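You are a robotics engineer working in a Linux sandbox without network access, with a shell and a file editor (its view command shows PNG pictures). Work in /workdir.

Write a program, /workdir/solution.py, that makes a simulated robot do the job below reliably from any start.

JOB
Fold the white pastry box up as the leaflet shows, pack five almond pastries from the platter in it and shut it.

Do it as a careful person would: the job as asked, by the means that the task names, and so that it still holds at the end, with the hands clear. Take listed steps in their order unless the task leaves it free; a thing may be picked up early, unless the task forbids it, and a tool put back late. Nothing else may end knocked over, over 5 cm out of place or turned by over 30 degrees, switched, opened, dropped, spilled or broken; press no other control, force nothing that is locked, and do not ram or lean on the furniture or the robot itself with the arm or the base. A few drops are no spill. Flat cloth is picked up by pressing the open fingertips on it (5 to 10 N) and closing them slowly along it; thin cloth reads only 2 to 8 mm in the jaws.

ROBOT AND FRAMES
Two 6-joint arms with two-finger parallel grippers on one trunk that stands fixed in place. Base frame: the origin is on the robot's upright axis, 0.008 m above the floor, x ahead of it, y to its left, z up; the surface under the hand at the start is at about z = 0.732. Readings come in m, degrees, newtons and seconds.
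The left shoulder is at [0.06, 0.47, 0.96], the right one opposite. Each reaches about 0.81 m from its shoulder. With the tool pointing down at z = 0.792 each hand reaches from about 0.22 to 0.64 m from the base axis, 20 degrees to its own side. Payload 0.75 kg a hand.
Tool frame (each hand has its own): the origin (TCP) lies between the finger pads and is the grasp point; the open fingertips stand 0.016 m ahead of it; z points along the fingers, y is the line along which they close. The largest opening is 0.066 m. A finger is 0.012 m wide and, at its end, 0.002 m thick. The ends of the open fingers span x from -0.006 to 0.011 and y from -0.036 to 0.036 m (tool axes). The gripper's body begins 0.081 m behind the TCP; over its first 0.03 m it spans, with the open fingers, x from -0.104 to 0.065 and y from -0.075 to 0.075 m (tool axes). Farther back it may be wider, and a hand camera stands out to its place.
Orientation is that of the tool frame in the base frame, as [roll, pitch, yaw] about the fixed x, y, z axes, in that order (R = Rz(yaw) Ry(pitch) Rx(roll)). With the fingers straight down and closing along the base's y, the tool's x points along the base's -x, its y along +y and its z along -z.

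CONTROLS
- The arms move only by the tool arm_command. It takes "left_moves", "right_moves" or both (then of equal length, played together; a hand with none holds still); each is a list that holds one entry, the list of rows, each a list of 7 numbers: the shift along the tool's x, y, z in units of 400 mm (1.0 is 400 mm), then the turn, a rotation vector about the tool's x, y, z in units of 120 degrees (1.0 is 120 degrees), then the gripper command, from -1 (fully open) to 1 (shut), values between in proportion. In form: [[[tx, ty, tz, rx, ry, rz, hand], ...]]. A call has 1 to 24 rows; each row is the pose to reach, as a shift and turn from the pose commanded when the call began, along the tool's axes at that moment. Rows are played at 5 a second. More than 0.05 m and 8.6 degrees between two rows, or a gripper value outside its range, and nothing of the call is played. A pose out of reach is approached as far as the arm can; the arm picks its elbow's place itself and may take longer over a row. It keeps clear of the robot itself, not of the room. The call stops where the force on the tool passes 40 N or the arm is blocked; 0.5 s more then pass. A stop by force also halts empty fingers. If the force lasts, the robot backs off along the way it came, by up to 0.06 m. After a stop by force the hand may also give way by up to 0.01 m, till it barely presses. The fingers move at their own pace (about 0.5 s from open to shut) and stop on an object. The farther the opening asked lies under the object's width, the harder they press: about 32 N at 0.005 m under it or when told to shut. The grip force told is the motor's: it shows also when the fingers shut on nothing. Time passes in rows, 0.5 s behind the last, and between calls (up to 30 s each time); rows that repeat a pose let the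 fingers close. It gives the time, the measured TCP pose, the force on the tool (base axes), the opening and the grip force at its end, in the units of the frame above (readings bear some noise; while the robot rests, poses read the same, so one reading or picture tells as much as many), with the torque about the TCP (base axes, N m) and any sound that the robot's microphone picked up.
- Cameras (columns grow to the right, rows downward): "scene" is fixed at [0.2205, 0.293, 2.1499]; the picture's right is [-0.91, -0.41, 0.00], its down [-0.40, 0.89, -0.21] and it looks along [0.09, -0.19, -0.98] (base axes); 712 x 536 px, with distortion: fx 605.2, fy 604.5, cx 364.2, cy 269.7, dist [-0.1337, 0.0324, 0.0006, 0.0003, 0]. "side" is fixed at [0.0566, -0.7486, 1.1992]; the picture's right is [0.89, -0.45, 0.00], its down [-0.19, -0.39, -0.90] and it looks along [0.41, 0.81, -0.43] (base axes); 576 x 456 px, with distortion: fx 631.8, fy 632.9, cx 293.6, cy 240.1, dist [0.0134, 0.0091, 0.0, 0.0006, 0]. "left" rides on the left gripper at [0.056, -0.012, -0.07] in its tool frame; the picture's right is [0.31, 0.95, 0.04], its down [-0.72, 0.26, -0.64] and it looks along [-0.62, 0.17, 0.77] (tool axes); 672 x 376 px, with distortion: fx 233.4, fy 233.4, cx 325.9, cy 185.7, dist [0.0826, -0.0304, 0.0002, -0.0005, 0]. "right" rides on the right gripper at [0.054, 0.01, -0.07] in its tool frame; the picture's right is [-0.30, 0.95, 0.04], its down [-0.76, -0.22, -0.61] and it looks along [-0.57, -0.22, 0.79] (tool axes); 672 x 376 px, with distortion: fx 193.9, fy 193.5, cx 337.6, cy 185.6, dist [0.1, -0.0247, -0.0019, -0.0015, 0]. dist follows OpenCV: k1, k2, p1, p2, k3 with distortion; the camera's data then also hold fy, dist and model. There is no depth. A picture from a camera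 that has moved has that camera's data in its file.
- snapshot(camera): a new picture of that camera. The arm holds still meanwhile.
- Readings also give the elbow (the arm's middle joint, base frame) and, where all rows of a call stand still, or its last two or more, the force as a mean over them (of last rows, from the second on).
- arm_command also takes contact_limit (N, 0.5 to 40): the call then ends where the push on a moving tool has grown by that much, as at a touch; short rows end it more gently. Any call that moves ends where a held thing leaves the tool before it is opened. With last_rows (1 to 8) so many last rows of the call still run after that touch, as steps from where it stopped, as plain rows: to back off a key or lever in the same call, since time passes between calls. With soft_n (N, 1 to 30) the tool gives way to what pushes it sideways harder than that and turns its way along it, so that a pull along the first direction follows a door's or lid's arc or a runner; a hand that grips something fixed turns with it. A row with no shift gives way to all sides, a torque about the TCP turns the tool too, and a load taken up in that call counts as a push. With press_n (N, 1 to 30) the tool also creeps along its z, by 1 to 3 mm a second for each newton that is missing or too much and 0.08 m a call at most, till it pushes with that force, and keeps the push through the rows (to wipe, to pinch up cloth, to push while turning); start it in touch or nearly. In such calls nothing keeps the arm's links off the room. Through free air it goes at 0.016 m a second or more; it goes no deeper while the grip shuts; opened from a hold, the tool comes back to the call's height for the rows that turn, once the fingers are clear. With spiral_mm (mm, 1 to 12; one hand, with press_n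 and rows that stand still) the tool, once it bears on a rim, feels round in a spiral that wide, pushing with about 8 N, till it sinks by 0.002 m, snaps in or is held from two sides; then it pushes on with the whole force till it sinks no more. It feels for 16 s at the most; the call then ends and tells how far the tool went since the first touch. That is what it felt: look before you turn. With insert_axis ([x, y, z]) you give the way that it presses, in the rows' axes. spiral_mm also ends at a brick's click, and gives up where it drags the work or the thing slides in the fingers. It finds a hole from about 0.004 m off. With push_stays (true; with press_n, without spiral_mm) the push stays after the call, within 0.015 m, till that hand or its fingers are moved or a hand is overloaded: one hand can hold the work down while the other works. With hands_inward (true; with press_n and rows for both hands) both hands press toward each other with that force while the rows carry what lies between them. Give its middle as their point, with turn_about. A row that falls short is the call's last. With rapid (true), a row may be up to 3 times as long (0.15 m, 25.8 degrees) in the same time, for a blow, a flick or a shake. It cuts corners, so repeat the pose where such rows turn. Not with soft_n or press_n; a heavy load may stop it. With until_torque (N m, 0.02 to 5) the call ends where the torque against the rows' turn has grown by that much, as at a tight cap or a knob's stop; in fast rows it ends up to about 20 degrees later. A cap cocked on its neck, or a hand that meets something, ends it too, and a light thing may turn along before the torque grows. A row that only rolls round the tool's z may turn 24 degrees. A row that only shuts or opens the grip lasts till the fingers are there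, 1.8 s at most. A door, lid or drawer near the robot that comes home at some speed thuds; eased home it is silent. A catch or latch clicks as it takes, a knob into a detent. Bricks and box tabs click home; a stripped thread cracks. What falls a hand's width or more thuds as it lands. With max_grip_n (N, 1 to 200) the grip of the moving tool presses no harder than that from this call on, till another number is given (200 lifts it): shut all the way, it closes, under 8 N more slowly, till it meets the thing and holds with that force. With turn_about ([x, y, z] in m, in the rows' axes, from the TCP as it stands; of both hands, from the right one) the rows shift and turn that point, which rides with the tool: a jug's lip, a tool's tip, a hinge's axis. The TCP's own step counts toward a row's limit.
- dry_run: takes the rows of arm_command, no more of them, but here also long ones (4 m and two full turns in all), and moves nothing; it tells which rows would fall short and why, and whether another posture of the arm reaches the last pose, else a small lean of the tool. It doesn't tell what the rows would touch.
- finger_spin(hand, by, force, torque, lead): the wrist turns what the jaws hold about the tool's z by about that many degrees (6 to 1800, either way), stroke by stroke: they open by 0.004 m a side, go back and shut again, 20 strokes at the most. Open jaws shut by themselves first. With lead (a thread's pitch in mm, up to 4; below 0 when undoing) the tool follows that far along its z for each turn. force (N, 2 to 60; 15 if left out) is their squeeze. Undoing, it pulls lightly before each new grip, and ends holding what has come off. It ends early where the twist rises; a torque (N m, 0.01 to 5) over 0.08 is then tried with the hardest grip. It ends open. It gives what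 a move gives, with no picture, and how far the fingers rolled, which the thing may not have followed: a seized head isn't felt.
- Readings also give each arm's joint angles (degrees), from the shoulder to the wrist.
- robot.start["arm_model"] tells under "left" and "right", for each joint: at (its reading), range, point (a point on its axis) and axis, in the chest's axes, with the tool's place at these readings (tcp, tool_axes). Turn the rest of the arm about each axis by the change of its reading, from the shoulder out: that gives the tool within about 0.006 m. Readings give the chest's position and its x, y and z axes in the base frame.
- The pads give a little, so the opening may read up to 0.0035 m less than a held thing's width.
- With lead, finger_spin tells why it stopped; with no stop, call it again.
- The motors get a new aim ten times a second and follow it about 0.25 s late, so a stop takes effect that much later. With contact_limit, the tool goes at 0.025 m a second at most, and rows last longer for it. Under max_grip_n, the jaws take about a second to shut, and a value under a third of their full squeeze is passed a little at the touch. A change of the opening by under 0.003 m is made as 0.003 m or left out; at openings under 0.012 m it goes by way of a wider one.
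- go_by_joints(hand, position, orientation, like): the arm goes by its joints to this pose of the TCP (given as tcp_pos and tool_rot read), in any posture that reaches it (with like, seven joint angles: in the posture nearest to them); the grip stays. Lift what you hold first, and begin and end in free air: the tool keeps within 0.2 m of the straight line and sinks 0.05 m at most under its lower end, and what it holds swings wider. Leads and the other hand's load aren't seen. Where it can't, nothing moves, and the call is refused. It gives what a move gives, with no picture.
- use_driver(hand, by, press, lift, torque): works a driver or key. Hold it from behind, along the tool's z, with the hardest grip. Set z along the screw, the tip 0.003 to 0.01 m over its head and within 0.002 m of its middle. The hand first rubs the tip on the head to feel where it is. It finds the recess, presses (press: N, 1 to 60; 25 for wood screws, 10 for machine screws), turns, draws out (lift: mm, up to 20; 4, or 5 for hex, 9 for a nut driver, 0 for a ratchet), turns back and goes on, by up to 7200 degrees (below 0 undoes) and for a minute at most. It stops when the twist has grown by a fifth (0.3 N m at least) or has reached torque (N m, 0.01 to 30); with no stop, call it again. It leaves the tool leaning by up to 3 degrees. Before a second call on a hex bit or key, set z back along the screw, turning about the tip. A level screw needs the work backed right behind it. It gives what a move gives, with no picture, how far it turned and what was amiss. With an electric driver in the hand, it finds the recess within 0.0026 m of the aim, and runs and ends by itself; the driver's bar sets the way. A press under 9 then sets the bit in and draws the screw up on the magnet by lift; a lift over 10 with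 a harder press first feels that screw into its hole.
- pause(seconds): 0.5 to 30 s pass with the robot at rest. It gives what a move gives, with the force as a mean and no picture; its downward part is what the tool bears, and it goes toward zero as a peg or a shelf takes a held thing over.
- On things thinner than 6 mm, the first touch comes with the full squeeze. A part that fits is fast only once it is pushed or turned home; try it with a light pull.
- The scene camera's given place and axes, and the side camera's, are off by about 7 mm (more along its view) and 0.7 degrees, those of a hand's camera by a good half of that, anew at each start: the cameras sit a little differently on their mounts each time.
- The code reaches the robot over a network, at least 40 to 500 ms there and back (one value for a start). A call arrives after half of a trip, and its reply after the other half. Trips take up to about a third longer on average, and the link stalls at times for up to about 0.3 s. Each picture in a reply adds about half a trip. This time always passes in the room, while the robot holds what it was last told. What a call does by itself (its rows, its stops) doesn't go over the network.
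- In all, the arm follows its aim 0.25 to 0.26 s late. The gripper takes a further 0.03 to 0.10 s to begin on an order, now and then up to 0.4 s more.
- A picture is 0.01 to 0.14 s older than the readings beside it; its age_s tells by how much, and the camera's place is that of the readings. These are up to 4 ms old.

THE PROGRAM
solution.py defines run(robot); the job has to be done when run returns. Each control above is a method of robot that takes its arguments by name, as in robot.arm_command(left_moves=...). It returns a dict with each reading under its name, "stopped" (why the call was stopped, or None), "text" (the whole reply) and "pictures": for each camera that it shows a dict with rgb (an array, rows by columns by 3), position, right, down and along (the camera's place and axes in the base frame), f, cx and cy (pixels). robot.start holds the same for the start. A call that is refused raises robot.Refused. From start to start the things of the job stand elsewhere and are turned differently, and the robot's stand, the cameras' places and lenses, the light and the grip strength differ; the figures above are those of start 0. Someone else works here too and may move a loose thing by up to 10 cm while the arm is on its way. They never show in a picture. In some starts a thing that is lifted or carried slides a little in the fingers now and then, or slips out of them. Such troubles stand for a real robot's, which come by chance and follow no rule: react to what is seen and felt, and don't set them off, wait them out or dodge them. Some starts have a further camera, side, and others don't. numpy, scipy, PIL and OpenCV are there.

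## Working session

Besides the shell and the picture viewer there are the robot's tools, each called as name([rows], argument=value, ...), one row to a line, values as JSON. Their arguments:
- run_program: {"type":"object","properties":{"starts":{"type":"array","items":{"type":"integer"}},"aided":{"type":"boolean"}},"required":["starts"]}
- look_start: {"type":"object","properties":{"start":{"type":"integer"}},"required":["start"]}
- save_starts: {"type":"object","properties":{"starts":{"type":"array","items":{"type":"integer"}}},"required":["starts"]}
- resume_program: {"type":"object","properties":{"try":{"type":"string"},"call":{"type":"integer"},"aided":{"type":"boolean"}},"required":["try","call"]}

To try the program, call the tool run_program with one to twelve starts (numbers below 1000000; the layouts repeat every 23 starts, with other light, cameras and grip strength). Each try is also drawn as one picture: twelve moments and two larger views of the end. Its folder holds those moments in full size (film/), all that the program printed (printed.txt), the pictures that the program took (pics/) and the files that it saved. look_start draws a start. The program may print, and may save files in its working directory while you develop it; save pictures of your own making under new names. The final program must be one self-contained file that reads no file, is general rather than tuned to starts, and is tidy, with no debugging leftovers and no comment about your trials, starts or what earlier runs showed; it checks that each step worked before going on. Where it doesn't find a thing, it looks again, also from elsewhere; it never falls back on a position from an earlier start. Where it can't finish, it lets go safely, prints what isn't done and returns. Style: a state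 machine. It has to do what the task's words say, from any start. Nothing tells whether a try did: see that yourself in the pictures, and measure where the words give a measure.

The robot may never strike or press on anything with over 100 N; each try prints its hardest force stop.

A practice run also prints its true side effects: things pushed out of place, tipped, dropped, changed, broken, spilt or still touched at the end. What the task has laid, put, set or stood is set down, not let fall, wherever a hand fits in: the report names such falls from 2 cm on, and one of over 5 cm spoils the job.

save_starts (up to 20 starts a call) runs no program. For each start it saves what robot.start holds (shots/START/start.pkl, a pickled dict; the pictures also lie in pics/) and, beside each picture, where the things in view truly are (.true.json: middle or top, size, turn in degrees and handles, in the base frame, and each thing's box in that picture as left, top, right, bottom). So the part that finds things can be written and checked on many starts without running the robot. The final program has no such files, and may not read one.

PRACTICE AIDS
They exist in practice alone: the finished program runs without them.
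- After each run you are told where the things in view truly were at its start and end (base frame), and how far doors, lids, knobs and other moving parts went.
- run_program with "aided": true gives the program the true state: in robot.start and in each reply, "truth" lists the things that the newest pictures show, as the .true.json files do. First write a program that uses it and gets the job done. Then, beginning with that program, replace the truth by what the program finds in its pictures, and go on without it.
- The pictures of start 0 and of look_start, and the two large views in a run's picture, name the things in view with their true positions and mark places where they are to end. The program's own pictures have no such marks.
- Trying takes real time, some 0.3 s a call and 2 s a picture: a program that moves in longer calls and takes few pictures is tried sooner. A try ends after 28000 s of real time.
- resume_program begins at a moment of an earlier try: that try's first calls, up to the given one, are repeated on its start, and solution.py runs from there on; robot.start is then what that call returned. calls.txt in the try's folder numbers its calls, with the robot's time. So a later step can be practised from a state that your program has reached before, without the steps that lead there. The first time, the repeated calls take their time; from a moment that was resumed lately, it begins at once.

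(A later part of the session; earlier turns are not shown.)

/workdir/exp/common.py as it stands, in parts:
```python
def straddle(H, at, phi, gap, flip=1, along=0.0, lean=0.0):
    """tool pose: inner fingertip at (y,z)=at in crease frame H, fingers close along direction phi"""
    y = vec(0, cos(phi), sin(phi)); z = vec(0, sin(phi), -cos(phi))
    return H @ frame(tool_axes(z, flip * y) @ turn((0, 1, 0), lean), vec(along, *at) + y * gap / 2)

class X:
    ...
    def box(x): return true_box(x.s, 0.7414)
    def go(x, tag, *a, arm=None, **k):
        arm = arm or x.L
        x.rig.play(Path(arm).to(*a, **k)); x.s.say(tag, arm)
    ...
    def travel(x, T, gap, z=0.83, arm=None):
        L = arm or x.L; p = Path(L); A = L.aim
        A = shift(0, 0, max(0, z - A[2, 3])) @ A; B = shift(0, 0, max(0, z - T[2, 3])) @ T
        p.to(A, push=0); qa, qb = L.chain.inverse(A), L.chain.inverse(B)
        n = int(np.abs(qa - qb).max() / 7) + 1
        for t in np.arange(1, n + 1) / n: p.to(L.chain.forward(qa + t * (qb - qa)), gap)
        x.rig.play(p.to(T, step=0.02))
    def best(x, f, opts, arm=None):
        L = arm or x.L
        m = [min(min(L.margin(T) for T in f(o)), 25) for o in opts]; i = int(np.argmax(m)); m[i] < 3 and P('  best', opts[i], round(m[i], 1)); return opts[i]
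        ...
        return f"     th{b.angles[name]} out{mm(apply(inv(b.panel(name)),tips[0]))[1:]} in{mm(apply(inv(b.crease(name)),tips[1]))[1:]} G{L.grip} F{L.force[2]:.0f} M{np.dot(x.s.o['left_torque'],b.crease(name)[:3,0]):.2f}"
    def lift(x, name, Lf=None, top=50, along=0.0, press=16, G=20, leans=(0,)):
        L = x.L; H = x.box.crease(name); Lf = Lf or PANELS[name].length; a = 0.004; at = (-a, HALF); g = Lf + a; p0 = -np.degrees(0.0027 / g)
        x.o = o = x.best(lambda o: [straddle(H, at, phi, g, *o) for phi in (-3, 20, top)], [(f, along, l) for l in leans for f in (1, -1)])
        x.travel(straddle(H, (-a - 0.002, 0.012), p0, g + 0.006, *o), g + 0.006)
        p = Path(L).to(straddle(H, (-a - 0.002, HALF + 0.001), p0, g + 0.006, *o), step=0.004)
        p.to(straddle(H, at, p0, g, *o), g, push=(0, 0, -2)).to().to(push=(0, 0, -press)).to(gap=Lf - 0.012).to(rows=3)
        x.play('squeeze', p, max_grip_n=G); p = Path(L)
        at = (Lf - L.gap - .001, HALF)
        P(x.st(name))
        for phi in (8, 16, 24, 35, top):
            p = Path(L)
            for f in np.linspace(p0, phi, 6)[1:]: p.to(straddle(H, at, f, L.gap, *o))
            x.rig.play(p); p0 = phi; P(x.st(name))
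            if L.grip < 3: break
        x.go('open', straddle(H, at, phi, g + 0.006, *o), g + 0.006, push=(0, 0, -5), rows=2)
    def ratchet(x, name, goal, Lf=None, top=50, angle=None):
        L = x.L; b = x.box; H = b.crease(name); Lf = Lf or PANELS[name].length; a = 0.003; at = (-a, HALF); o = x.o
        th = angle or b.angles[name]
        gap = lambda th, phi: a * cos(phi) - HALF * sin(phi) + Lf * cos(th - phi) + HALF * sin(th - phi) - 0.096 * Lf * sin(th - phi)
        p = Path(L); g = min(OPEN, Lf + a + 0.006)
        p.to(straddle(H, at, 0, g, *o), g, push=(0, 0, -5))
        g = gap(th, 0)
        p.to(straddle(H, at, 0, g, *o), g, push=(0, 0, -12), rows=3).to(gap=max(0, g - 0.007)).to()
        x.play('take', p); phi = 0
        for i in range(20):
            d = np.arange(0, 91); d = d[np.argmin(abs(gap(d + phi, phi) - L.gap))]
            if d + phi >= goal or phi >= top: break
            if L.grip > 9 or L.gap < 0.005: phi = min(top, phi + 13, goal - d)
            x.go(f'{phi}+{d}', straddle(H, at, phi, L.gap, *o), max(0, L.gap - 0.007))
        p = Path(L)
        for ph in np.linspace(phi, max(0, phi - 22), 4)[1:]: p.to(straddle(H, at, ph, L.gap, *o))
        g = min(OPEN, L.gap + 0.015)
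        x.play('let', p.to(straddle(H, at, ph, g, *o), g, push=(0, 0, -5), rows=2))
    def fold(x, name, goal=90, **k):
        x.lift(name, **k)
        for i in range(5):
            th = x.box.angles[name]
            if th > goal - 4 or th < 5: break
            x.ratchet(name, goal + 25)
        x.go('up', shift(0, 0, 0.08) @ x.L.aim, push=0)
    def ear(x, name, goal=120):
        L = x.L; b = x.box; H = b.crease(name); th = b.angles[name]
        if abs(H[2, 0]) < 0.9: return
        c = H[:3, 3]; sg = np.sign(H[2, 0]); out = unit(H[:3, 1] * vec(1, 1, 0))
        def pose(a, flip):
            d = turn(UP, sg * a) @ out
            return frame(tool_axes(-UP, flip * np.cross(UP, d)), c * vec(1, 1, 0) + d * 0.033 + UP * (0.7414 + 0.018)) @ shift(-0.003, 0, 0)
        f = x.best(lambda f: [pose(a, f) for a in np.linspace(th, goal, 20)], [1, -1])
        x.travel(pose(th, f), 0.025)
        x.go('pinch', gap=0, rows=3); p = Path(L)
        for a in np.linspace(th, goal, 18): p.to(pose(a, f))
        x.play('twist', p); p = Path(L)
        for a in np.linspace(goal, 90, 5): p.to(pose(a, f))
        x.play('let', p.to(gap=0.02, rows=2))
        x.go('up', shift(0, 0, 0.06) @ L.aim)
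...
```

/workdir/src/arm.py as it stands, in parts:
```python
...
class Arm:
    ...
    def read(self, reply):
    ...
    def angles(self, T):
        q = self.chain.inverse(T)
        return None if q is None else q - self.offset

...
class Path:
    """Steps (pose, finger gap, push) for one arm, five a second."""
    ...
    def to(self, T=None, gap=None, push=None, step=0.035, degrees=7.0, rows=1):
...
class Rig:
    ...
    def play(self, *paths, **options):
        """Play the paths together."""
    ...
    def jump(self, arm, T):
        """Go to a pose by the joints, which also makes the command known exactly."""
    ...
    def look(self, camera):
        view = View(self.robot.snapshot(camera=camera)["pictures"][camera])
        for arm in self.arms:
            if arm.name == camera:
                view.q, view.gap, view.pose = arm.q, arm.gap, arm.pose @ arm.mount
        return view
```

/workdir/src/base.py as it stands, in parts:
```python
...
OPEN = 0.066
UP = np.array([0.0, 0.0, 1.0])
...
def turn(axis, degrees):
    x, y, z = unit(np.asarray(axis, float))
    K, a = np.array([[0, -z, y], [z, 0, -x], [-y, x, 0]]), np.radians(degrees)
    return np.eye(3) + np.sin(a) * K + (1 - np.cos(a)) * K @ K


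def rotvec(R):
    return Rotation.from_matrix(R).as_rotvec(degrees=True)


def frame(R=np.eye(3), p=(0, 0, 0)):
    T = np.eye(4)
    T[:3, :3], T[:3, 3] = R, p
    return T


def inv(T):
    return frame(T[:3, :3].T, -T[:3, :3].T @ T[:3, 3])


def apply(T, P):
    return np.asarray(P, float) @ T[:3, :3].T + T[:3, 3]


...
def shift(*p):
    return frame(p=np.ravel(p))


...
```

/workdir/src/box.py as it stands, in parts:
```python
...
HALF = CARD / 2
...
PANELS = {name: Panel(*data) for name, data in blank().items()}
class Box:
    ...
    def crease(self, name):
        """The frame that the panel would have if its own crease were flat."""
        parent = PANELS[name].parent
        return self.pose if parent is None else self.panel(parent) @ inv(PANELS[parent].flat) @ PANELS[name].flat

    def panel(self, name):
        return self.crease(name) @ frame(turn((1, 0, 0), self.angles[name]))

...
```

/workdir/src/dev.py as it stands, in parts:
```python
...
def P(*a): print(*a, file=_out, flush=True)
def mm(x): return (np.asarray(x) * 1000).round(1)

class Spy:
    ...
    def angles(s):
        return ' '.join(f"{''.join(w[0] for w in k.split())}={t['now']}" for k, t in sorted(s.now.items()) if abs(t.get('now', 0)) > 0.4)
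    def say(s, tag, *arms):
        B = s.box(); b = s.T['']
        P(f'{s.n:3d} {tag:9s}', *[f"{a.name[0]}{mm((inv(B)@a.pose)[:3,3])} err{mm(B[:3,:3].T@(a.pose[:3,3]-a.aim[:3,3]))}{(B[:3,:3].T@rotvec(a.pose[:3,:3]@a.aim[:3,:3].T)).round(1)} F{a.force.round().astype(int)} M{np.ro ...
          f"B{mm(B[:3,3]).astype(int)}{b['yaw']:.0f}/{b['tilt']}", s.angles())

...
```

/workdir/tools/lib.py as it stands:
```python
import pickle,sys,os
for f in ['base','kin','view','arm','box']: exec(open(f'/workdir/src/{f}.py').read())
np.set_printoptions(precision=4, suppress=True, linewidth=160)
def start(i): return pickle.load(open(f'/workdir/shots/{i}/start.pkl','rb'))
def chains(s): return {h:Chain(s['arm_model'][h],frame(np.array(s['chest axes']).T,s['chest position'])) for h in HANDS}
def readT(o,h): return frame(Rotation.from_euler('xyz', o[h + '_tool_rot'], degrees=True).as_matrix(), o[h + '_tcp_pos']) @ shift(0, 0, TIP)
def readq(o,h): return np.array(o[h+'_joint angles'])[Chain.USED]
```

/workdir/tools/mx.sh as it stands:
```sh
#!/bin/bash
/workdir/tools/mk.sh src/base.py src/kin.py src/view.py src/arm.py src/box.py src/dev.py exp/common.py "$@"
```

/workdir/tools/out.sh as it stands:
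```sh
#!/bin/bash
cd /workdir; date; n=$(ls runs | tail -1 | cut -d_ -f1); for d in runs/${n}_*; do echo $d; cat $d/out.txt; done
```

run_program(starts=[2], aided=true)

```text
start 2: the program crashed; ended at 35 s after 16 calls; force stops 1, the hardest at 40 N; side effects: pillow box is still touched; picture: runs/017_start2/film.png
truly, at the start (base frame, m): white pastry box middle [0.411, 0.2, 0.741], turned 0.0 degrees; almond pastry middle [0.442, -0.242, 0.756], turned -24.0 degrees; white pastry box inside top [0.411, 0.201, 0.743], turned 0.0 degrees; almond pastry middle [0.414, -0.311, 0.756], turned 137.0 degrees; almond pastry middle [0.486, -0.195, 0.756], turned -28.0 degrees; almond pastry middle [0.548, -0.107, 0.756], turned -23.0 degrees; almond pastry middle [0.532, -0.158, 0.756], turned 157.0 degrees; white pastry box left front ear middle [0.274, 0.083, 0.741], turned to -0.0 degrees (shut 90.0, open 0.0); white pastry box front wall middle [0.41, 0.083, 0.741], turned to -0.0 degrees (shut 90.0, open 0.0); white pastry box wall top middle [0.41, 0.055, 0.741], turned to -0.0 degrees (shut 90.0, open 0.0); white pastry box left side middle [0.275, 0.201, 0.741], turned to 0.0 degrees (shut 90.0, open 0.0); white pastry box inner wall middle [0.41, 0.028, 0.741], turned to -0.0 degrees (shut 90.0, open 0.0); platter middle [0.49, -0.202, 0.745], turned 145.0 degrees; white pastry box left back ear middle [0.276, 0.316, 0.741], turned to 0.0 degrees (shut 90.0, open 0.0); white pastry box back wall middle [0.412, 0.316, 0.741], turned to -0.0 degrees (shut 90.0, open 0.0); white pastry box right front ear middle [0.546, 0.081, 0.741], turned to -0.0 degrees (shut 90.0, open 0.0)
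truly, at the end (base frame, m): white pastry box middle [0.411, 0.202, 0.741], turned 0.0 degrees; almond pastry middle [0.442, -0.242, 0.756], turned -24.0 degrees; white pastry box inside top [0.411, 0.204, 0.743], turned 0.0 degrees; almond pastry middle [0.414, -0.311, 0.756], turned 137.0 degrees; almond pastry middle [0.486, -0.195, 0.756], turned -28.0 degrees; almond pastry middle [0.548, -0.107, 0.756], turned -23.0 degrees; almond pastry middle [0.532, -0.158, 0.756], turned 157.0 degrees; white pastry box front wall middle [0.41, 0.086, 0.741], turned to 0.1 degrees (shut 90.0, open 0.0); white pastry box back wall middle [0.412, 0.319, 0.741], turned to 0.0 degrees (shut 90.0, open 0.0); white pastry box left side middle [0.274, 0.204, 0.741], turned to 0.0 degrees (shut 90.0, open 0.0); white pastry box right side middle [0.547, 0.201, 0.741], turned to 0.0 degrees (shut 90.0, open 0.0); white pastry box wall top middle [0.409, 0.058, 0.741], turned to 0.0 degrees (shut 90.0, open 0.0); white pastry box inner wall middle [0.409, 0.031, 0.741], turned to -0.0 degrees (shut 90.0, open 0.0); white pastry box left front ear middle [0.274, 0.086, 0.741], turned to 0.0 degrees (shut 90.0, open 0.0); white pastry box left back ear middle [0.276, 0.319, 0.741], turned to 0.0 degrees (shut 90.0, open 0.0); white pastry box right front ear middle [0.546, 0.084, 0.741], turned to 0.0 degrees (shut 90.0, open 0.0)
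truly, parts that move: white pastry box left front ear turns from 90 (shut) to 0 (open) degrees: -0 at the start, -0 to -0 on the way, 0 at the end; white pastry box front wall turns from 90 (shut) to 0 (open) degrees: -0 at the start, -0 to 0.1 on the way, 0.1 at the end; white pastry box wall top turns from 90 (shut) to 0 (open) degrees: -0 at the start, -0 to -0 on the way, 0 at the end; white pastry box left side turns from 90 (shut) to 0 (open) degrees: 0 at the start, 0 to 0 on the way, 0 at the end; white pastry box inner wall turns from 90 (shut) to 0 (open) degrees: -0 at the start, -0 to -0 on the way, -0 at the end; white pastry box left back ear turns from 90 (shut) to 0 (open) degrees: 0 at the start, 0 to 0 on the way, 0 at the end; white pastry box back wall turns from 90 (shut) to 0 (open) degrees: -0 at the start, -0 to -0 on the way, 0 at the end; white pastry box right front ear turns from 90 (shut) to 0 (open) degrees: -0 at the start, -0 to -0 on the way, 0 at the end
Traceback (most recent call last):
  File "solution.py", line 577, in run
    g-=0.005; x.rig.play(Path(L).to(gap=g).to(rows=2)); out.append((L.grip,mm(L.gap-g).item(),L.force[2].item()))
              ~~~~~~~~~~^^^^^^^^^^^^^^^^^^^^^^^^^^^^^^
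  File "solution.py", line 334, in play
    raise Trouble(str(reply["stopped"]))
<run_path>.Trouble: stopped in row 1 (left hand): the force on the tool passed its limit at 40 N (the readings are from after the stop); the commanded pose is now the measured one
```

```bash
cd /workdir && tools/out.sh
```

```text
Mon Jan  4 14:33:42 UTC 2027
runs/017_start2
friction 8 [(3.0, 0.9, 9.3), (1.5, 0.9, 8.3), (3.1, 1.1, 10.2)] 3.1 [-3.3  0.7 10.9]
friction 16 [(5.9, 2.7, 19.2), (6.7, 2.7, 19.5), (6.7, 2.6, 21.1)] 6.5 [ 5.4 -4.5 21.7]
   ! 16 stopped in row 1 (left hand): the force on the tool passed its limit at 40 N (the readings are from after the stop); the commanded pose is now the measured one
```

```bash
cd /workdir
cat > exp/e5.py <<'EOF'
def run(robot):
    x=X(robot); L=x.L
    for name in('near side','far side','near wing','far wing','flap'):
     for press,G,inw,a in((18,13,5,.010),(18,13,0,.010),(20,16,8,.010)):
      try:
        Lf=PANELS[name].length; x.rig.look('scene'); out=[]
        if x.box.angles[name]>2: break
        H=x.box.crease(name); at=(-a,HALF); g=Lf+a; p0=-np.degrees(0.0018/g)
        x.o=o=x.best(lambda o:[straddle(H,at,phi,g,*o) for phi in(-3,20,45)],[(f,0,0) for f in(1,-1)])
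        def st():
            b=x.box; return f"[{b.angles[name]} in{mm(apply(inv(b.crease(name))@L.pose,[.003,-o[0]*L.gap/2,0]))[1]} G{L.grip} F{L.force[2]:.0f},{L.force@H[:3,1]:.0f}]"
        x.travel(straddle(H,(-a-0.002,0.012),p0,g+0.006,*o),g+0.006)
        p=Path(L).to(straddle(H,(-a-0.002,HALF+0.001),p0,g+0.006,*o),step=0.004)
        p.to(straddle(H,at,p0,g,*o),g,push=(0,0,-2)).to().to(push=-press*UP,rows=2).to()
        x.rig.play(p.to(gap=g-.016).to(rows=5),max_grip_n=7); x.rig.look('scene'); out.append(st())
        at=(Lf-L.gap-.001,HALF); phi=p0
        while phi<40 and L.grip>3:
            p=Path(L)
            for i in range(4): phi+=2 if phi<24 else 3; p.to(straddle(H,at,phi,L.gap,*o),push=-press*UP-inw*min(1,(phi-p0)/10)*H[:3,1])
            x.rig.play(p,max_grip_n=G if phi>10 else 9); out.append(st())
        x.rig.play(Path(L).to(straddle(H,at,phi,g+.006,*o),g+.006,push=-3*UP,rows=3)); P(name,press,G,inw,*out,x.box.angles[name])
      except Trouble as e: P(name,press,G,*out,L.force); x.rig.jump(L,shift(0,0,.03)@L.pose)
    x.go('up',shift(0,0,.05)@L.aim,push=0)
EOF
tools/mx.sh exp/e5.py; python3 tools/mock.py 2>&1 | tail -5
```

```text
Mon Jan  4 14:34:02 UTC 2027
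mock ok 122 calls 288 s
```

run_program(starts=[2], aided=true)

```text
start 2: the program ran to its end; ended at 260 s after 98 calls; force stops 0; side effects: none; picture: runs/018_start2/film.png
truly, at the start (base frame, m): white pastry box middle [0.411, 0.2, 0.741], turned 0.0 degrees; almond pastry middle [0.442, -0.242, 0.756], turned -24.0 degrees; white pastry box inside top [0.411, 0.201, 0.743], turned 0.0 degrees; almond pastry middle [0.414, -0.311, 0.756], turned 137.0 degrees; almond pastry middle [0.486, -0.195, 0.756], turned -28.0 degrees; almond pastry middle [0.548, -0.107, 0.756], turned -23.0 degrees; almond pastry middle [0.532, -0.158, 0.756], turned 157.0 degrees; white pastry box left front ear middle [0.274, 0.083, 0.741], turned to -0.0 degrees (shut 90.0, open 0.0); white pastry box front wall middle [0.41, 0.083, 0.741], turned to -0.0 degrees (shut 90.0, open 0.0); white pastry box wall top middle [0.41, 0.055, 0.741], turned to -0.0 degrees (shut 90.0, open 0.0); white pastry box left side middle [0.275, 0.201, 0.741], turned to 0.0 degrees (shut 90.0, open 0.0); white pastry box inner wall middle [0.41, 0.028, 0.741], turned to -0.0 degrees (shut 90.0, open 0.0); platter middle [0.49, -0.202, 0.745], turned 145.0 degrees; white pastry box left back ear middle [0.276, 0.316, 0.741], turned to 0.0 degrees (shut 90.0, open 0.0); white pastry box back wall middle [0.412, 0.316, 0.741], turned to -0.0 degrees (shut 90.0, open 0.0); white pastry box right front ear middle [0.546, 0.081, 0.741], turned to -0.0 degrees (shut 90.0, open 0.0)
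truly, at the end (base frame, m): white pastry box middle [0.405, 0.194, 0.741], turned 1.0 degrees; almond pastry middle [0.442, -0.242, 0.756], turned -24.0 degrees; white pastry box inside top [0.405, 0.196, 0.743], turned 1.0 degrees; almond pastry middle [0.414, -0.311, 0.756], turned 137.0 degrees; almond pastry middle [0.486, -0.195, 0.756], turned -28.0 degrees; almond pastry middle [0.548, -0.107, 0.756], turned -23.0 degrees; almond pastry middle [0.532, -0.158, 0.756], turned 157.0 degrees; white pastry box lid flap middle [0.401, 0.528, 0.741], turned to 0.0 degrees (shut 90.0, open 0.0); white pastry box lid middle [0.403, 0.421, 0.741], turned to 0.0 degrees (shut 90.0, open 0.0); white pastry box right lid wing middle [0.529, 0.426, 0.741], turned to 0.2 degrees (shut 90.0, open 0.0); white pastry box left lid wing middle [0.276, 0.423, 0.741], turned to 0.3 degrees (shut 90.0, open 0.0); white pastry box back wall middle [0.404, 0.31, 0.741], turned to -0.0 degrees (shut 90.0, open 0.0); white pastry box right back ear middle [0.54, 0.311, 0.741], turned to 0.0 degrees (shut 90.0, open 0.0); white pastry box left back ear middle [0.268, 0.308, 0.744], turned to 0.0 degrees (shut 90.0, open 0.0); platter middle [0.49, -0.202, 0.745], turned 145.0 degrees; white pastry box right side middle [0.541, 0.195, 0.741], turned to 0.1 degrees (shut 90.0, open 0.0)
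truly, parts that move: white pastry box left front ear turns from 90 (shut) to 0 (open) degrees: -0 at the start, -0 to -0 on the way, 0 at the end; white pastry box front wall turns from 90 (shut) to 0 (open) degrees: -0 at the start, -0 to 0.1 on the way, 0.1 at the end; white pastry box wall top turns from 90 (shut) to 0 (open) degrees: -0 at the start, -0 to -0 on the way, -0 at the end; white pastry box left side turns from 90 (shut) to 0 (open) degrees: 0 at the start, 0 to 19.1 on the way, 5.9 at the end; white pastry box inner wall turns from 90 (shut) to 0 (open) degrees: -0 at the start, -0 to -0 on the way, -0 at the end; white pastry box left back ear turns from 90 (shut) to 0 (open) degrees: 0 at the start, 0 to 0 on the way, 0 at the end; white pastry box back wall turns from 90 (shut) to 0 (open) degrees: -0 at the start, -0.1 to 0.1 on the way, -0 at the end; white pastry box right front ear turns from 90 (shut) to 0 (open) degrees: -0 at the start, -0 to 0.1 on the way, 0.1 at the end
```

```bash
cd /workdir && tools/out.sh
```

```text
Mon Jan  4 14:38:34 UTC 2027
runs/018_start2
near side 18 13 5 [0.0 in-10.1 G6.0 F18,-0] [9.7 in-10.4 G8.1 F16,8] [19.1 in-8.7 G11.8 F18,11] [5.9 in-4.7 G0.1 F12,6] 5.9
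far side 18 13 5 [0.2 in-12.0 G6.0 F15,15] [0.9 in-11.1 G1.2 F20,5] 0.9
far side 18 13 0 [0.9 in-11.6 G5.6 F14,12] [10.7 in-11.5 G8.5 F14,17] [0.1 in-9.0 G0.1 F18,5] 0.1
far side 20 16 8 [0.2 in-11.6 G6.7 F14,6] [9.0 in-10.7 G7.6 F19,19] [0.0 in-9.5 G0.0 F23,9] 0.1
near wing 18 13 5 [0.1 in-8.6 G5.7 F10,1] [9.4 in-5.5 G8.6 F10,10] [0.0 in-4.0 G0.0 F5,8] 0.1
near wing 18 13 0 [0.3 in-6.5 G6.5 F11,4] [0.8 in-0.4 G1.1 F8,3] 0.8
near wing 20 16 8 [0.8 in-7.6 G5.9 F12,-0] [0.3 in-3.3 G0.0 F6,6] 0.3
far wing 18 13 5 [0.0 in-10.3 G6.7 F17,8] [9.6 in-10.0 G7.4 F15,16] [0.1 in-10.1 G0.1 F22,5] 0.1
far wing 18 13 0 [0.2 in-11.3 G6.5 F16,15] [10.2 in-11.1 G7.9 F12,15] [0.1 in-11.2 G0.7 F16,-4] 0.1
far wing 20 16 8 [0.1 in-10.8 G6.5 F18,8] [8.8 in-10.2 G6.8 F16,18] [0.2 in-9.7 G0.1 F23,5] 0.2
flap 18 13 5 [0.1 in-10.6 G6.1 F17,2] [9.8 in-10.4 G8.3 F11,5] [0.0 in-9.8 G0.1 F11,-0] 0.0
flap 18 13 0 [0.0 in-11.7 G5.6 F18,3] [10.5 in-11.7 G8.3 F12,2] [0.0 in-10.5 G0.1 F10,-1] 0.0
flap 20 16 8 [0.2 in-9.8 G6.3 F20,1] [10.4 in-9.9 G8.1 F11,6] [0.0 in-9.4 G0.1 F13,1] 0.0
 98 up        l[  5.5 332.4  57.6] err[ 0.2  0.1 -1.2][-0.2  0.2  0.3] F[-1  0 -8] M[-0.  -0.3 -0.1] g57.6/0.0 B[405 194 741]1/0 
```

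```bash
cd /workdir
python3 - <<'EOF'
s=open('/workdir/exp/common.py').read()
a=s.index('    def lift('); b=s.index('    def ratchet(')
s=s[:a]+'''    def lift(x, name, top=46, along=0.0, press=13, G=7, leans=(0,)):
        L = x.L; H = x.box.crease(name); Lf = PANELS[name].length; a = 0.005; at = (-a, HALF); g = Lf + a; p0 = -np.degrees(0.0023 / g); wide = min(OPEN, g + .006)
        x.o = o = x.best(lambda o: [straddle(H, at, phi, g, *o) for phi in (-3, 20, top)], [(f, along + .003 * f, l) for l in leans for f in (1, -1)])
        x.travel(straddle(H, (-a - 0.001, 0.012), p0, wide, *o), wide)
        p = Path(L).to(straddle(H, (-a - 0.001, HALF + 0.001), p0, wide, *o), step=0.004)
        p.to(straddle(H, (-a - 0.001, HALF), p0, wide, *o), push=(0, 0, -2)).to().to(straddle(H, at, p0, g, *o), g).to().to(push=(0, 0, -press)).to(gap=g - 0.012).to(rows=5)
        x.rig.play(p, max_grip_n=G); x.rig.look('scene'); P(x.st(name))
        at = (Lf - L.gap - .001, HALF)
        for phi in (20, top):
            p = Path(L)
            for f in np.linspace(p0, phi, 8)[1:]: p.to(straddle(H, at, f, L.gap, *o))
            x.rig.play(p); p0 = phi; P(x.st(name))
            if L.grip < 2: break
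        x.go('open', straddle(H, at, phi, wide, *o), wide, push=(0, 0, -3), rows=2)
    def byear(x, side, top=52, G=22):
        L = x.L; b = x.box; name = side + ' side'; H = b.crease(name); along = apply(inv(H) @ b.panel(side + ' back ear'), (0, .029, 0))[0]; g = .0454; at = (.0023, HALF)
        x.o = o = x.best(lambda o: [straddle(H, at, phi, g, *o) for phi in (-3, 20, top)], [(f, along + .003 * f, 0) for f in (1, -1)])
        T = straddle(H, at, -1, g, *o)
        x.travel(shift(0, 0, .002) @ T, .06)
        x.play('grip', Path(L).to(gap=g + .002, rows=2).to(T, g - .015, push=-3 * UP, rows=3).to(rows=3), max_grip_n=G); p0 = -1
        for phi in (15, 30, top):
            p = Path(L)
            for f in np.linspace(p0, phi, 6)[1:]: p.to(H @ frame(turn((1, 0, 0), f + 1)) @ inv(H) @ T, push=-9 * UP)
            x.play(f'r{phi}', p); p0 = phi
        p = Path(L)
        for f in np.linspace(top, top - 22, 5)[1:]: p.to(H @ frame(turn((1, 0, 0), f + 1)) @ inv(H) @ T, push=-3 * UP)
        x.play('let', p.to(gap=.058, push=0, rows=3))
        x.go('up', L.aim @ shift(0, 0, -.03))
'''+s[b:]
s=s.replace("""        p = Path(L); g = min(OPEN, Lf + a + 0.006)
""","""        g = min(OPEN, Lf + a + 0.006)
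        if fresh:
            x.o = o = x.best(lambda o: [straddle(H, at, phi, g, *o) for phi in (-3, 20, top)], [(f, 0, 0) for f in (1, -1)])
            x.travel(straddle(H, (-a, .005), 0, g, *o), g)
        p = Path(L)
""").replace("top=50, angle=None):","top=50, angle=None, fresh=False):")
a=s.index('    def fold('); b=s.index('    def ear(')
s=s[:a]+'''    def fold(x, side, goal=90):
        name = side + ' side'
        for i in range(3):
            if x.box.angles[side + ' back ear'] < 10: x.lift(side + ' back ear')
        x.byear(side); x.rig.look('scene')
        for i in range(4):
            th = x.box.angles[name]
            if th > goal - 4 or th < 5: break
            x.ratchet(name, goal + 25, fresh=i == 0)
        x.go('up', shift(0, 0, 0.08) @ x.L.aim, push=0)
'''+s[b:]
s+='''
def run(robot):
    try: main(X(robot))
    except Exception: P(traceback.format_exc()[-900:])
'''
open('/workdir/exp/common.py','w').write(s)
s=open('/workdir/src/dev.py').read()
s=s.replace(" M{np.round(s.o.get(a.name+'_torque',0),1)} g"," g").replace("{(B[:3,:3].T@rotvec(a.pose[:3,:3]@a.aim[:3,:3].T)).round(1)}","")
s=s.replace("{mm((inv(B)@a.pose)[:3,3])} err{mm(B[:3,:3].T@(a.pose[:3,3]-a.aim[:3,3]))}","{I((inv(B)@a.pose)[:3,3]*1000)} e{I(B[:3,:3].T@(a.pose[:3,3]-a.aim[:3,3])*1000)}").replace("F{a.force.round().astype(int)} g{a.gap*1000:.1f}/{a.grip}","F{I(a.force)} g{a.gap*1000:.0f}/{a.grip:.0f}").replace("B{mm(B[:3,3]).astype(int)}{","B{I(B[:3,3]*1000)} {").replace("={t['now']}\"","={t['now']:.0f}\"").replace("> 0.4)","> 1.4)").replace("{tag:9s}","{tag}")
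s=s.replace("def mm(x)","def I(x): return ','.join(str(int(round(v))) for v in x)\ndef mm(x)")
open('/workdir/src/dev.py','w').write(s)
EOF
cat > exp/e4.py <<'EOF'
def main(x):
    for n in('near','far'): x.fold(n); x.rig.look('side')
    for n in('far back ear','near back ear','near front ear'): x.rig.look('scene'); x.ear(n)
    x.rig.look('side')
EOF
tools/mx.sh exp/e4.py; python3 tools/mock.py 2>&1 | tail -5; tail -3 /tmp/mock/out.txt
```

```text
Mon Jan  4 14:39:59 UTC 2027
mock ok 47 calls 131 s
    raise Trouble(f"a pose is out of the {self.name} arm's reach")
<run_path>.Trouble: a pose is out of the left arm's reach
```

run_program(starts=[2], aided=true)

```text
start 2: the program ran to its end; ended at 94 s after 34 calls; force stops 0; side effects: pillow box right back ear is still touched; picture: runs/019_start2/film.png
truly, at the start (base frame, m): white pastry box middle [0.411, 0.2, 0.741], turned 0.0 degrees; almond pastry middle [0.442, -0.242, 0.756], turned -24.0 degrees; white pastry box inside top [0.411, 0.201, 0.743], turned 0.0 degrees; almond pastry middle [0.414, -0.311, 0.756], turned 137.0 degrees; almond pastry middle [0.486, -0.195, 0.756], turned -28.0 degrees; almond pastry middle [0.548, -0.107, 0.756], turned -23.0 degrees; almond pastry middle [0.532, -0.158, 0.756], turned 157.0 degrees; white pastry box left front ear middle [0.274, 0.083, 0.741], turned to -0.0 degrees (shut 90.0, open 0.0); white pastry box front wall middle [0.41, 0.083, 0.741], turned to -0.0 degrees (shut 90.0, open 0.0); white pastry box wall top middle [0.41, 0.055, 0.741], turned to -0.0 degrees (shut 90.0, open 0.0); white pastry box left side middle [0.275, 0.201, 0.741], turned to 0.0 degrees (shut 90.0, open 0.0); white pastry box inner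 wall middle [0.41, 0.028, 0.741], turned to -0.0 degrees (shut 90.0, open 0.0); platter middle [0.49, -0.202, 0.745], turned 145.0 degrees; white pastry box left back ear middle [0.276, 0.316, 0.741], turned to 0.0 degrees (shut 90.0, open 0.0); white pastry box back wall middle [0.412, 0.316, 0.741], turned to -0.0 degrees (shut 90.0, open 0.0); white pastry box right front ear middle [0.546, 0.081, 0.741], turned to -0.0 degrees (shut 90.0, open 0.0)
truly, at the end (base frame, m): white pastry box middle [0.393, 0.179, 0.741], turned -6.0 degrees; almond pastry middle [0.442, -0.242, 0.756], turned -24.0 degrees; white pastry box inside top [0.393, 0.18, 0.743], turned -6.0 degrees; almond pastry middle [0.414, -0.311, 0.756], turned 137.0 degrees; almond pastry middle [0.486, -0.195, 0.756], turned -28.0 degrees; almond pastry middle [0.548, -0.107, 0.756], turned -23.0 degrees; almond pastry middle [0.532, -0.158, 0.756], turned 157.0 degrees; white pastry box right back ear middle [0.532, 0.28, 0.76], turned to 11.9 degrees (shut 90.0, open 0.0); white pastry box right lid wing middle [0.541, 0.396, 0.742], turned to 1.4 degrees (shut 90.0, open 0.0); white pastry box right side middle [0.524, 0.166, 0.755], turned to 34.0 degrees (shut 90.0, open 0.0); white pastry box back wall middle [0.404, 0.294, 0.741], turned to 0.0 degrees (shut 90.0, open 0.0); white pastry box lid middle [0.415, 0.405, 0.741], turned to 0.0 degrees (shut 90.0, open 0.0); white pastry box right front ear middle [0.513, 0.049, 0.755], turned to 0.3 degrees (shut 90.0, open 0.0); leaflet middle [0.769, 0.254, 0.873], turned -91.0 degrees; white pastry box lid flap middle [0.426, 0.511, 0.741], turned to -0.0 degrees (shut 90.0, open 0.0); white pastry box left back ear middle [0.269, 0.307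, 0.746], turned to 9.7 degrees (shut 90.0, open 0.0)
truly, parts that move: white pastry box left front ear turns from 90 (shut) to 0 (open) degrees: -0 at the start, -0 to 0.9 on the way, 0.8 at the end; white pastry box front wall turns from 90 (shut) to 0 (open) degrees: -0 at the start, -0 to 0.7 on the way, 0.5 at the end; white pastry box wall top turns from 90 (shut) to 0 (open) degrees: -0 at the start, -0 to -0 on the way, -0 at the end; white pastry box left side turns from 90 (shut) to 0 (open) degrees: 0 at the start, 0 to 0.8 on the way, 0 at the end; white pastry box inner wall turns from 90 (shut) to 0 (open) degrees: -0 at the start, -0 to -0 on the way, -0 at the end; white pastry box left back ear turns from 90 (shut) to 0 (open) degrees: 0 at the start, 0 to 48.2 on the way, 9.7 at the end; white pastry box back wall turns from 90 (shut) to 0 (open) degrees: -0 at the start, -0 to -0 on the way, 0 at the end; white pastry box right front ear turns from 90 (shut) to 0 (open) degrees: -0 at the start, -0 to 0.3 on the way, 0.3 at the end
```

```bash
cd /workdir && tools/out.sh
```

```text
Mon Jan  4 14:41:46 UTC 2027
runs/019_start2
     th0.1 out[56.5 -1.2] in[-3.5  1. ] G5.9 F10 M-0.45
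     th22.2 out[56.6 -0.6] in[2.4 2.4] G4.0 F11 M-0.39
     th48.2 out[55.8 -0.6] in[0.8 2.7] G6.3 F18 M-0.26
  8 open l-136,109,26 e-1,4,1 F4,-6,0 g65/0 B411,199,741 -1/0 lbe=20
 11 grip l-129,117,2 e-2,2,0 F0,1,11 g31/0 B387,184,741 -7/0 
 12 r15 l-129,116,7 e-4,2,-2 F-7,4,3 g31/0 B387,184,741 -7/0 lbe=9
 13 r30 l-125,116,12 e-3,1,-2 F-8,2,3 g31/0 B387,184,741 -7/0 lbe=9
 14 r52 l-117,116,17 e-1,1,-4 F-9,4,4 g31/0 B387,184,741 -7/0 lbe=9
 15 let l-132,115,17 e-3,-1,2 F5,-3,3 g56/0 B393,182,741 -7/0 lbe=10
 16 up l-117,119,38 e-2,1,-2 F0,0,-7 g58/0 B394,182,741 -7/0 lbe=10
 18 up l-114,119,119 e0,2,-1 F0,-1,-7 g58/0 B394,182,741 -7/0 lbe=10
  best (-1, -0.003, 0) 2.5
     th0.8 out[56.5 -2.9] in[-5.3  0.4] G5.4 F13 M-0.32
     th24.7 out[55.6 -2.8] in[-1.7  1. ] G4.8 F12 M-0.44
     th49.5 out[55.1 -2.4] in[0.7 1.9] G7.1 F16 M-0.29
 26 open l133,110,26 e1,4,0 F17,-11,-2 g65/0 B395,181,741 -7/0 lbe=10 rbe=21
 31 grip l136,118,0 e-2,0,-1 F4,-2,7 g42/23 B394,181,741 -7/0 rbe=20
 32 r15 l136,120,4 e-2,2,-5 F12,-4,3 g42/22 B393,180,741 -7/0 lbe=10 rbe=14 rs=15
 33 r30 l135,119,9 e-2,2,-5 F11,-6,1 g42/23 B392,180,741 -6/0 lbe=10 rbe=12 rs=29
   ! 34 left hand out of reach, approached as far as the arm can: row 2 (row 2: joint 6 at its end (1 is at the shoulder); short by 0.003 m and 4.0 degrees)
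 34 r52 l133,120,11 e3,3,-10 F10,-4,0 g42/23 B393,179,741 -6/0 lbe=10 rbe=12 rs=34
recent call last):
  File "solution.py", line 594, in run
    try: main(X(robot))
         ~~~~^^^^^^^^^^
  File "solution.py", line 597, in main
    for n in('near','far'): x.fold(n); x.rig.look('side')
                            ~~~~~~^^^
  File "solution.py", line 570, in fold
    x.byear(side); x.rig.look('scene')
    ~~~~~~~^^^^^^
  File "solution.py", line 542, in byear
    x.play('let', p.to(gap=.058, push=0, rows=3))
    ~~~~~~^^^^^^^^^^^^^^^^^^^^^^^^^^^^^^^^^^^^^^^
  File "solution.py", line 502, in play
    x.rig.play(p, **k); x.s.say(tag, p.arm)
    ~~~~~~~~~~^^^^^^^^
  File "solution.py", line 319, in play
    goals.append(np.r_[path.arm.command(T, push), gap])
                       ~~~~~~~~~~~~~~~~^^^^^^^^^
  File "solution.py", line 256, in command
    raise Trouble(f"a pose is out of the {self.name} arm's reach")
<run_path>.Trouble: a pose is out of the left arm's reach
```

```bash
cd /workdir && ls -R src exp tools | head -60 && wc -l src/*.py exp/*.py
```

```text
exp:
common.py
e1.py
e2.py
e3.py
e4.py
e5.py
e6.py
e7.py

src:
arm.py
base.py
box.py
dev.py
kin.py
view.py

tools:
boxes.pkl
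cal.py
fing.py
fit0.py
lib.py
mk.sh
mock.py
mx.sh
out.sh
u.py
  165 src/arm.py
   70 src/base.py
   69 src/box.py
   49 src/dev.py
   78 src/kin.py
   48 src/view.py
  116 exp/common.py
   16 exp/e1.py
   28 exp/e2.py
   28 exp/e3.py
    4 exp/e4.py
   23 exp/e5.py
   25 exp/e6.py
   24 exp/e7.py
  743 total
```

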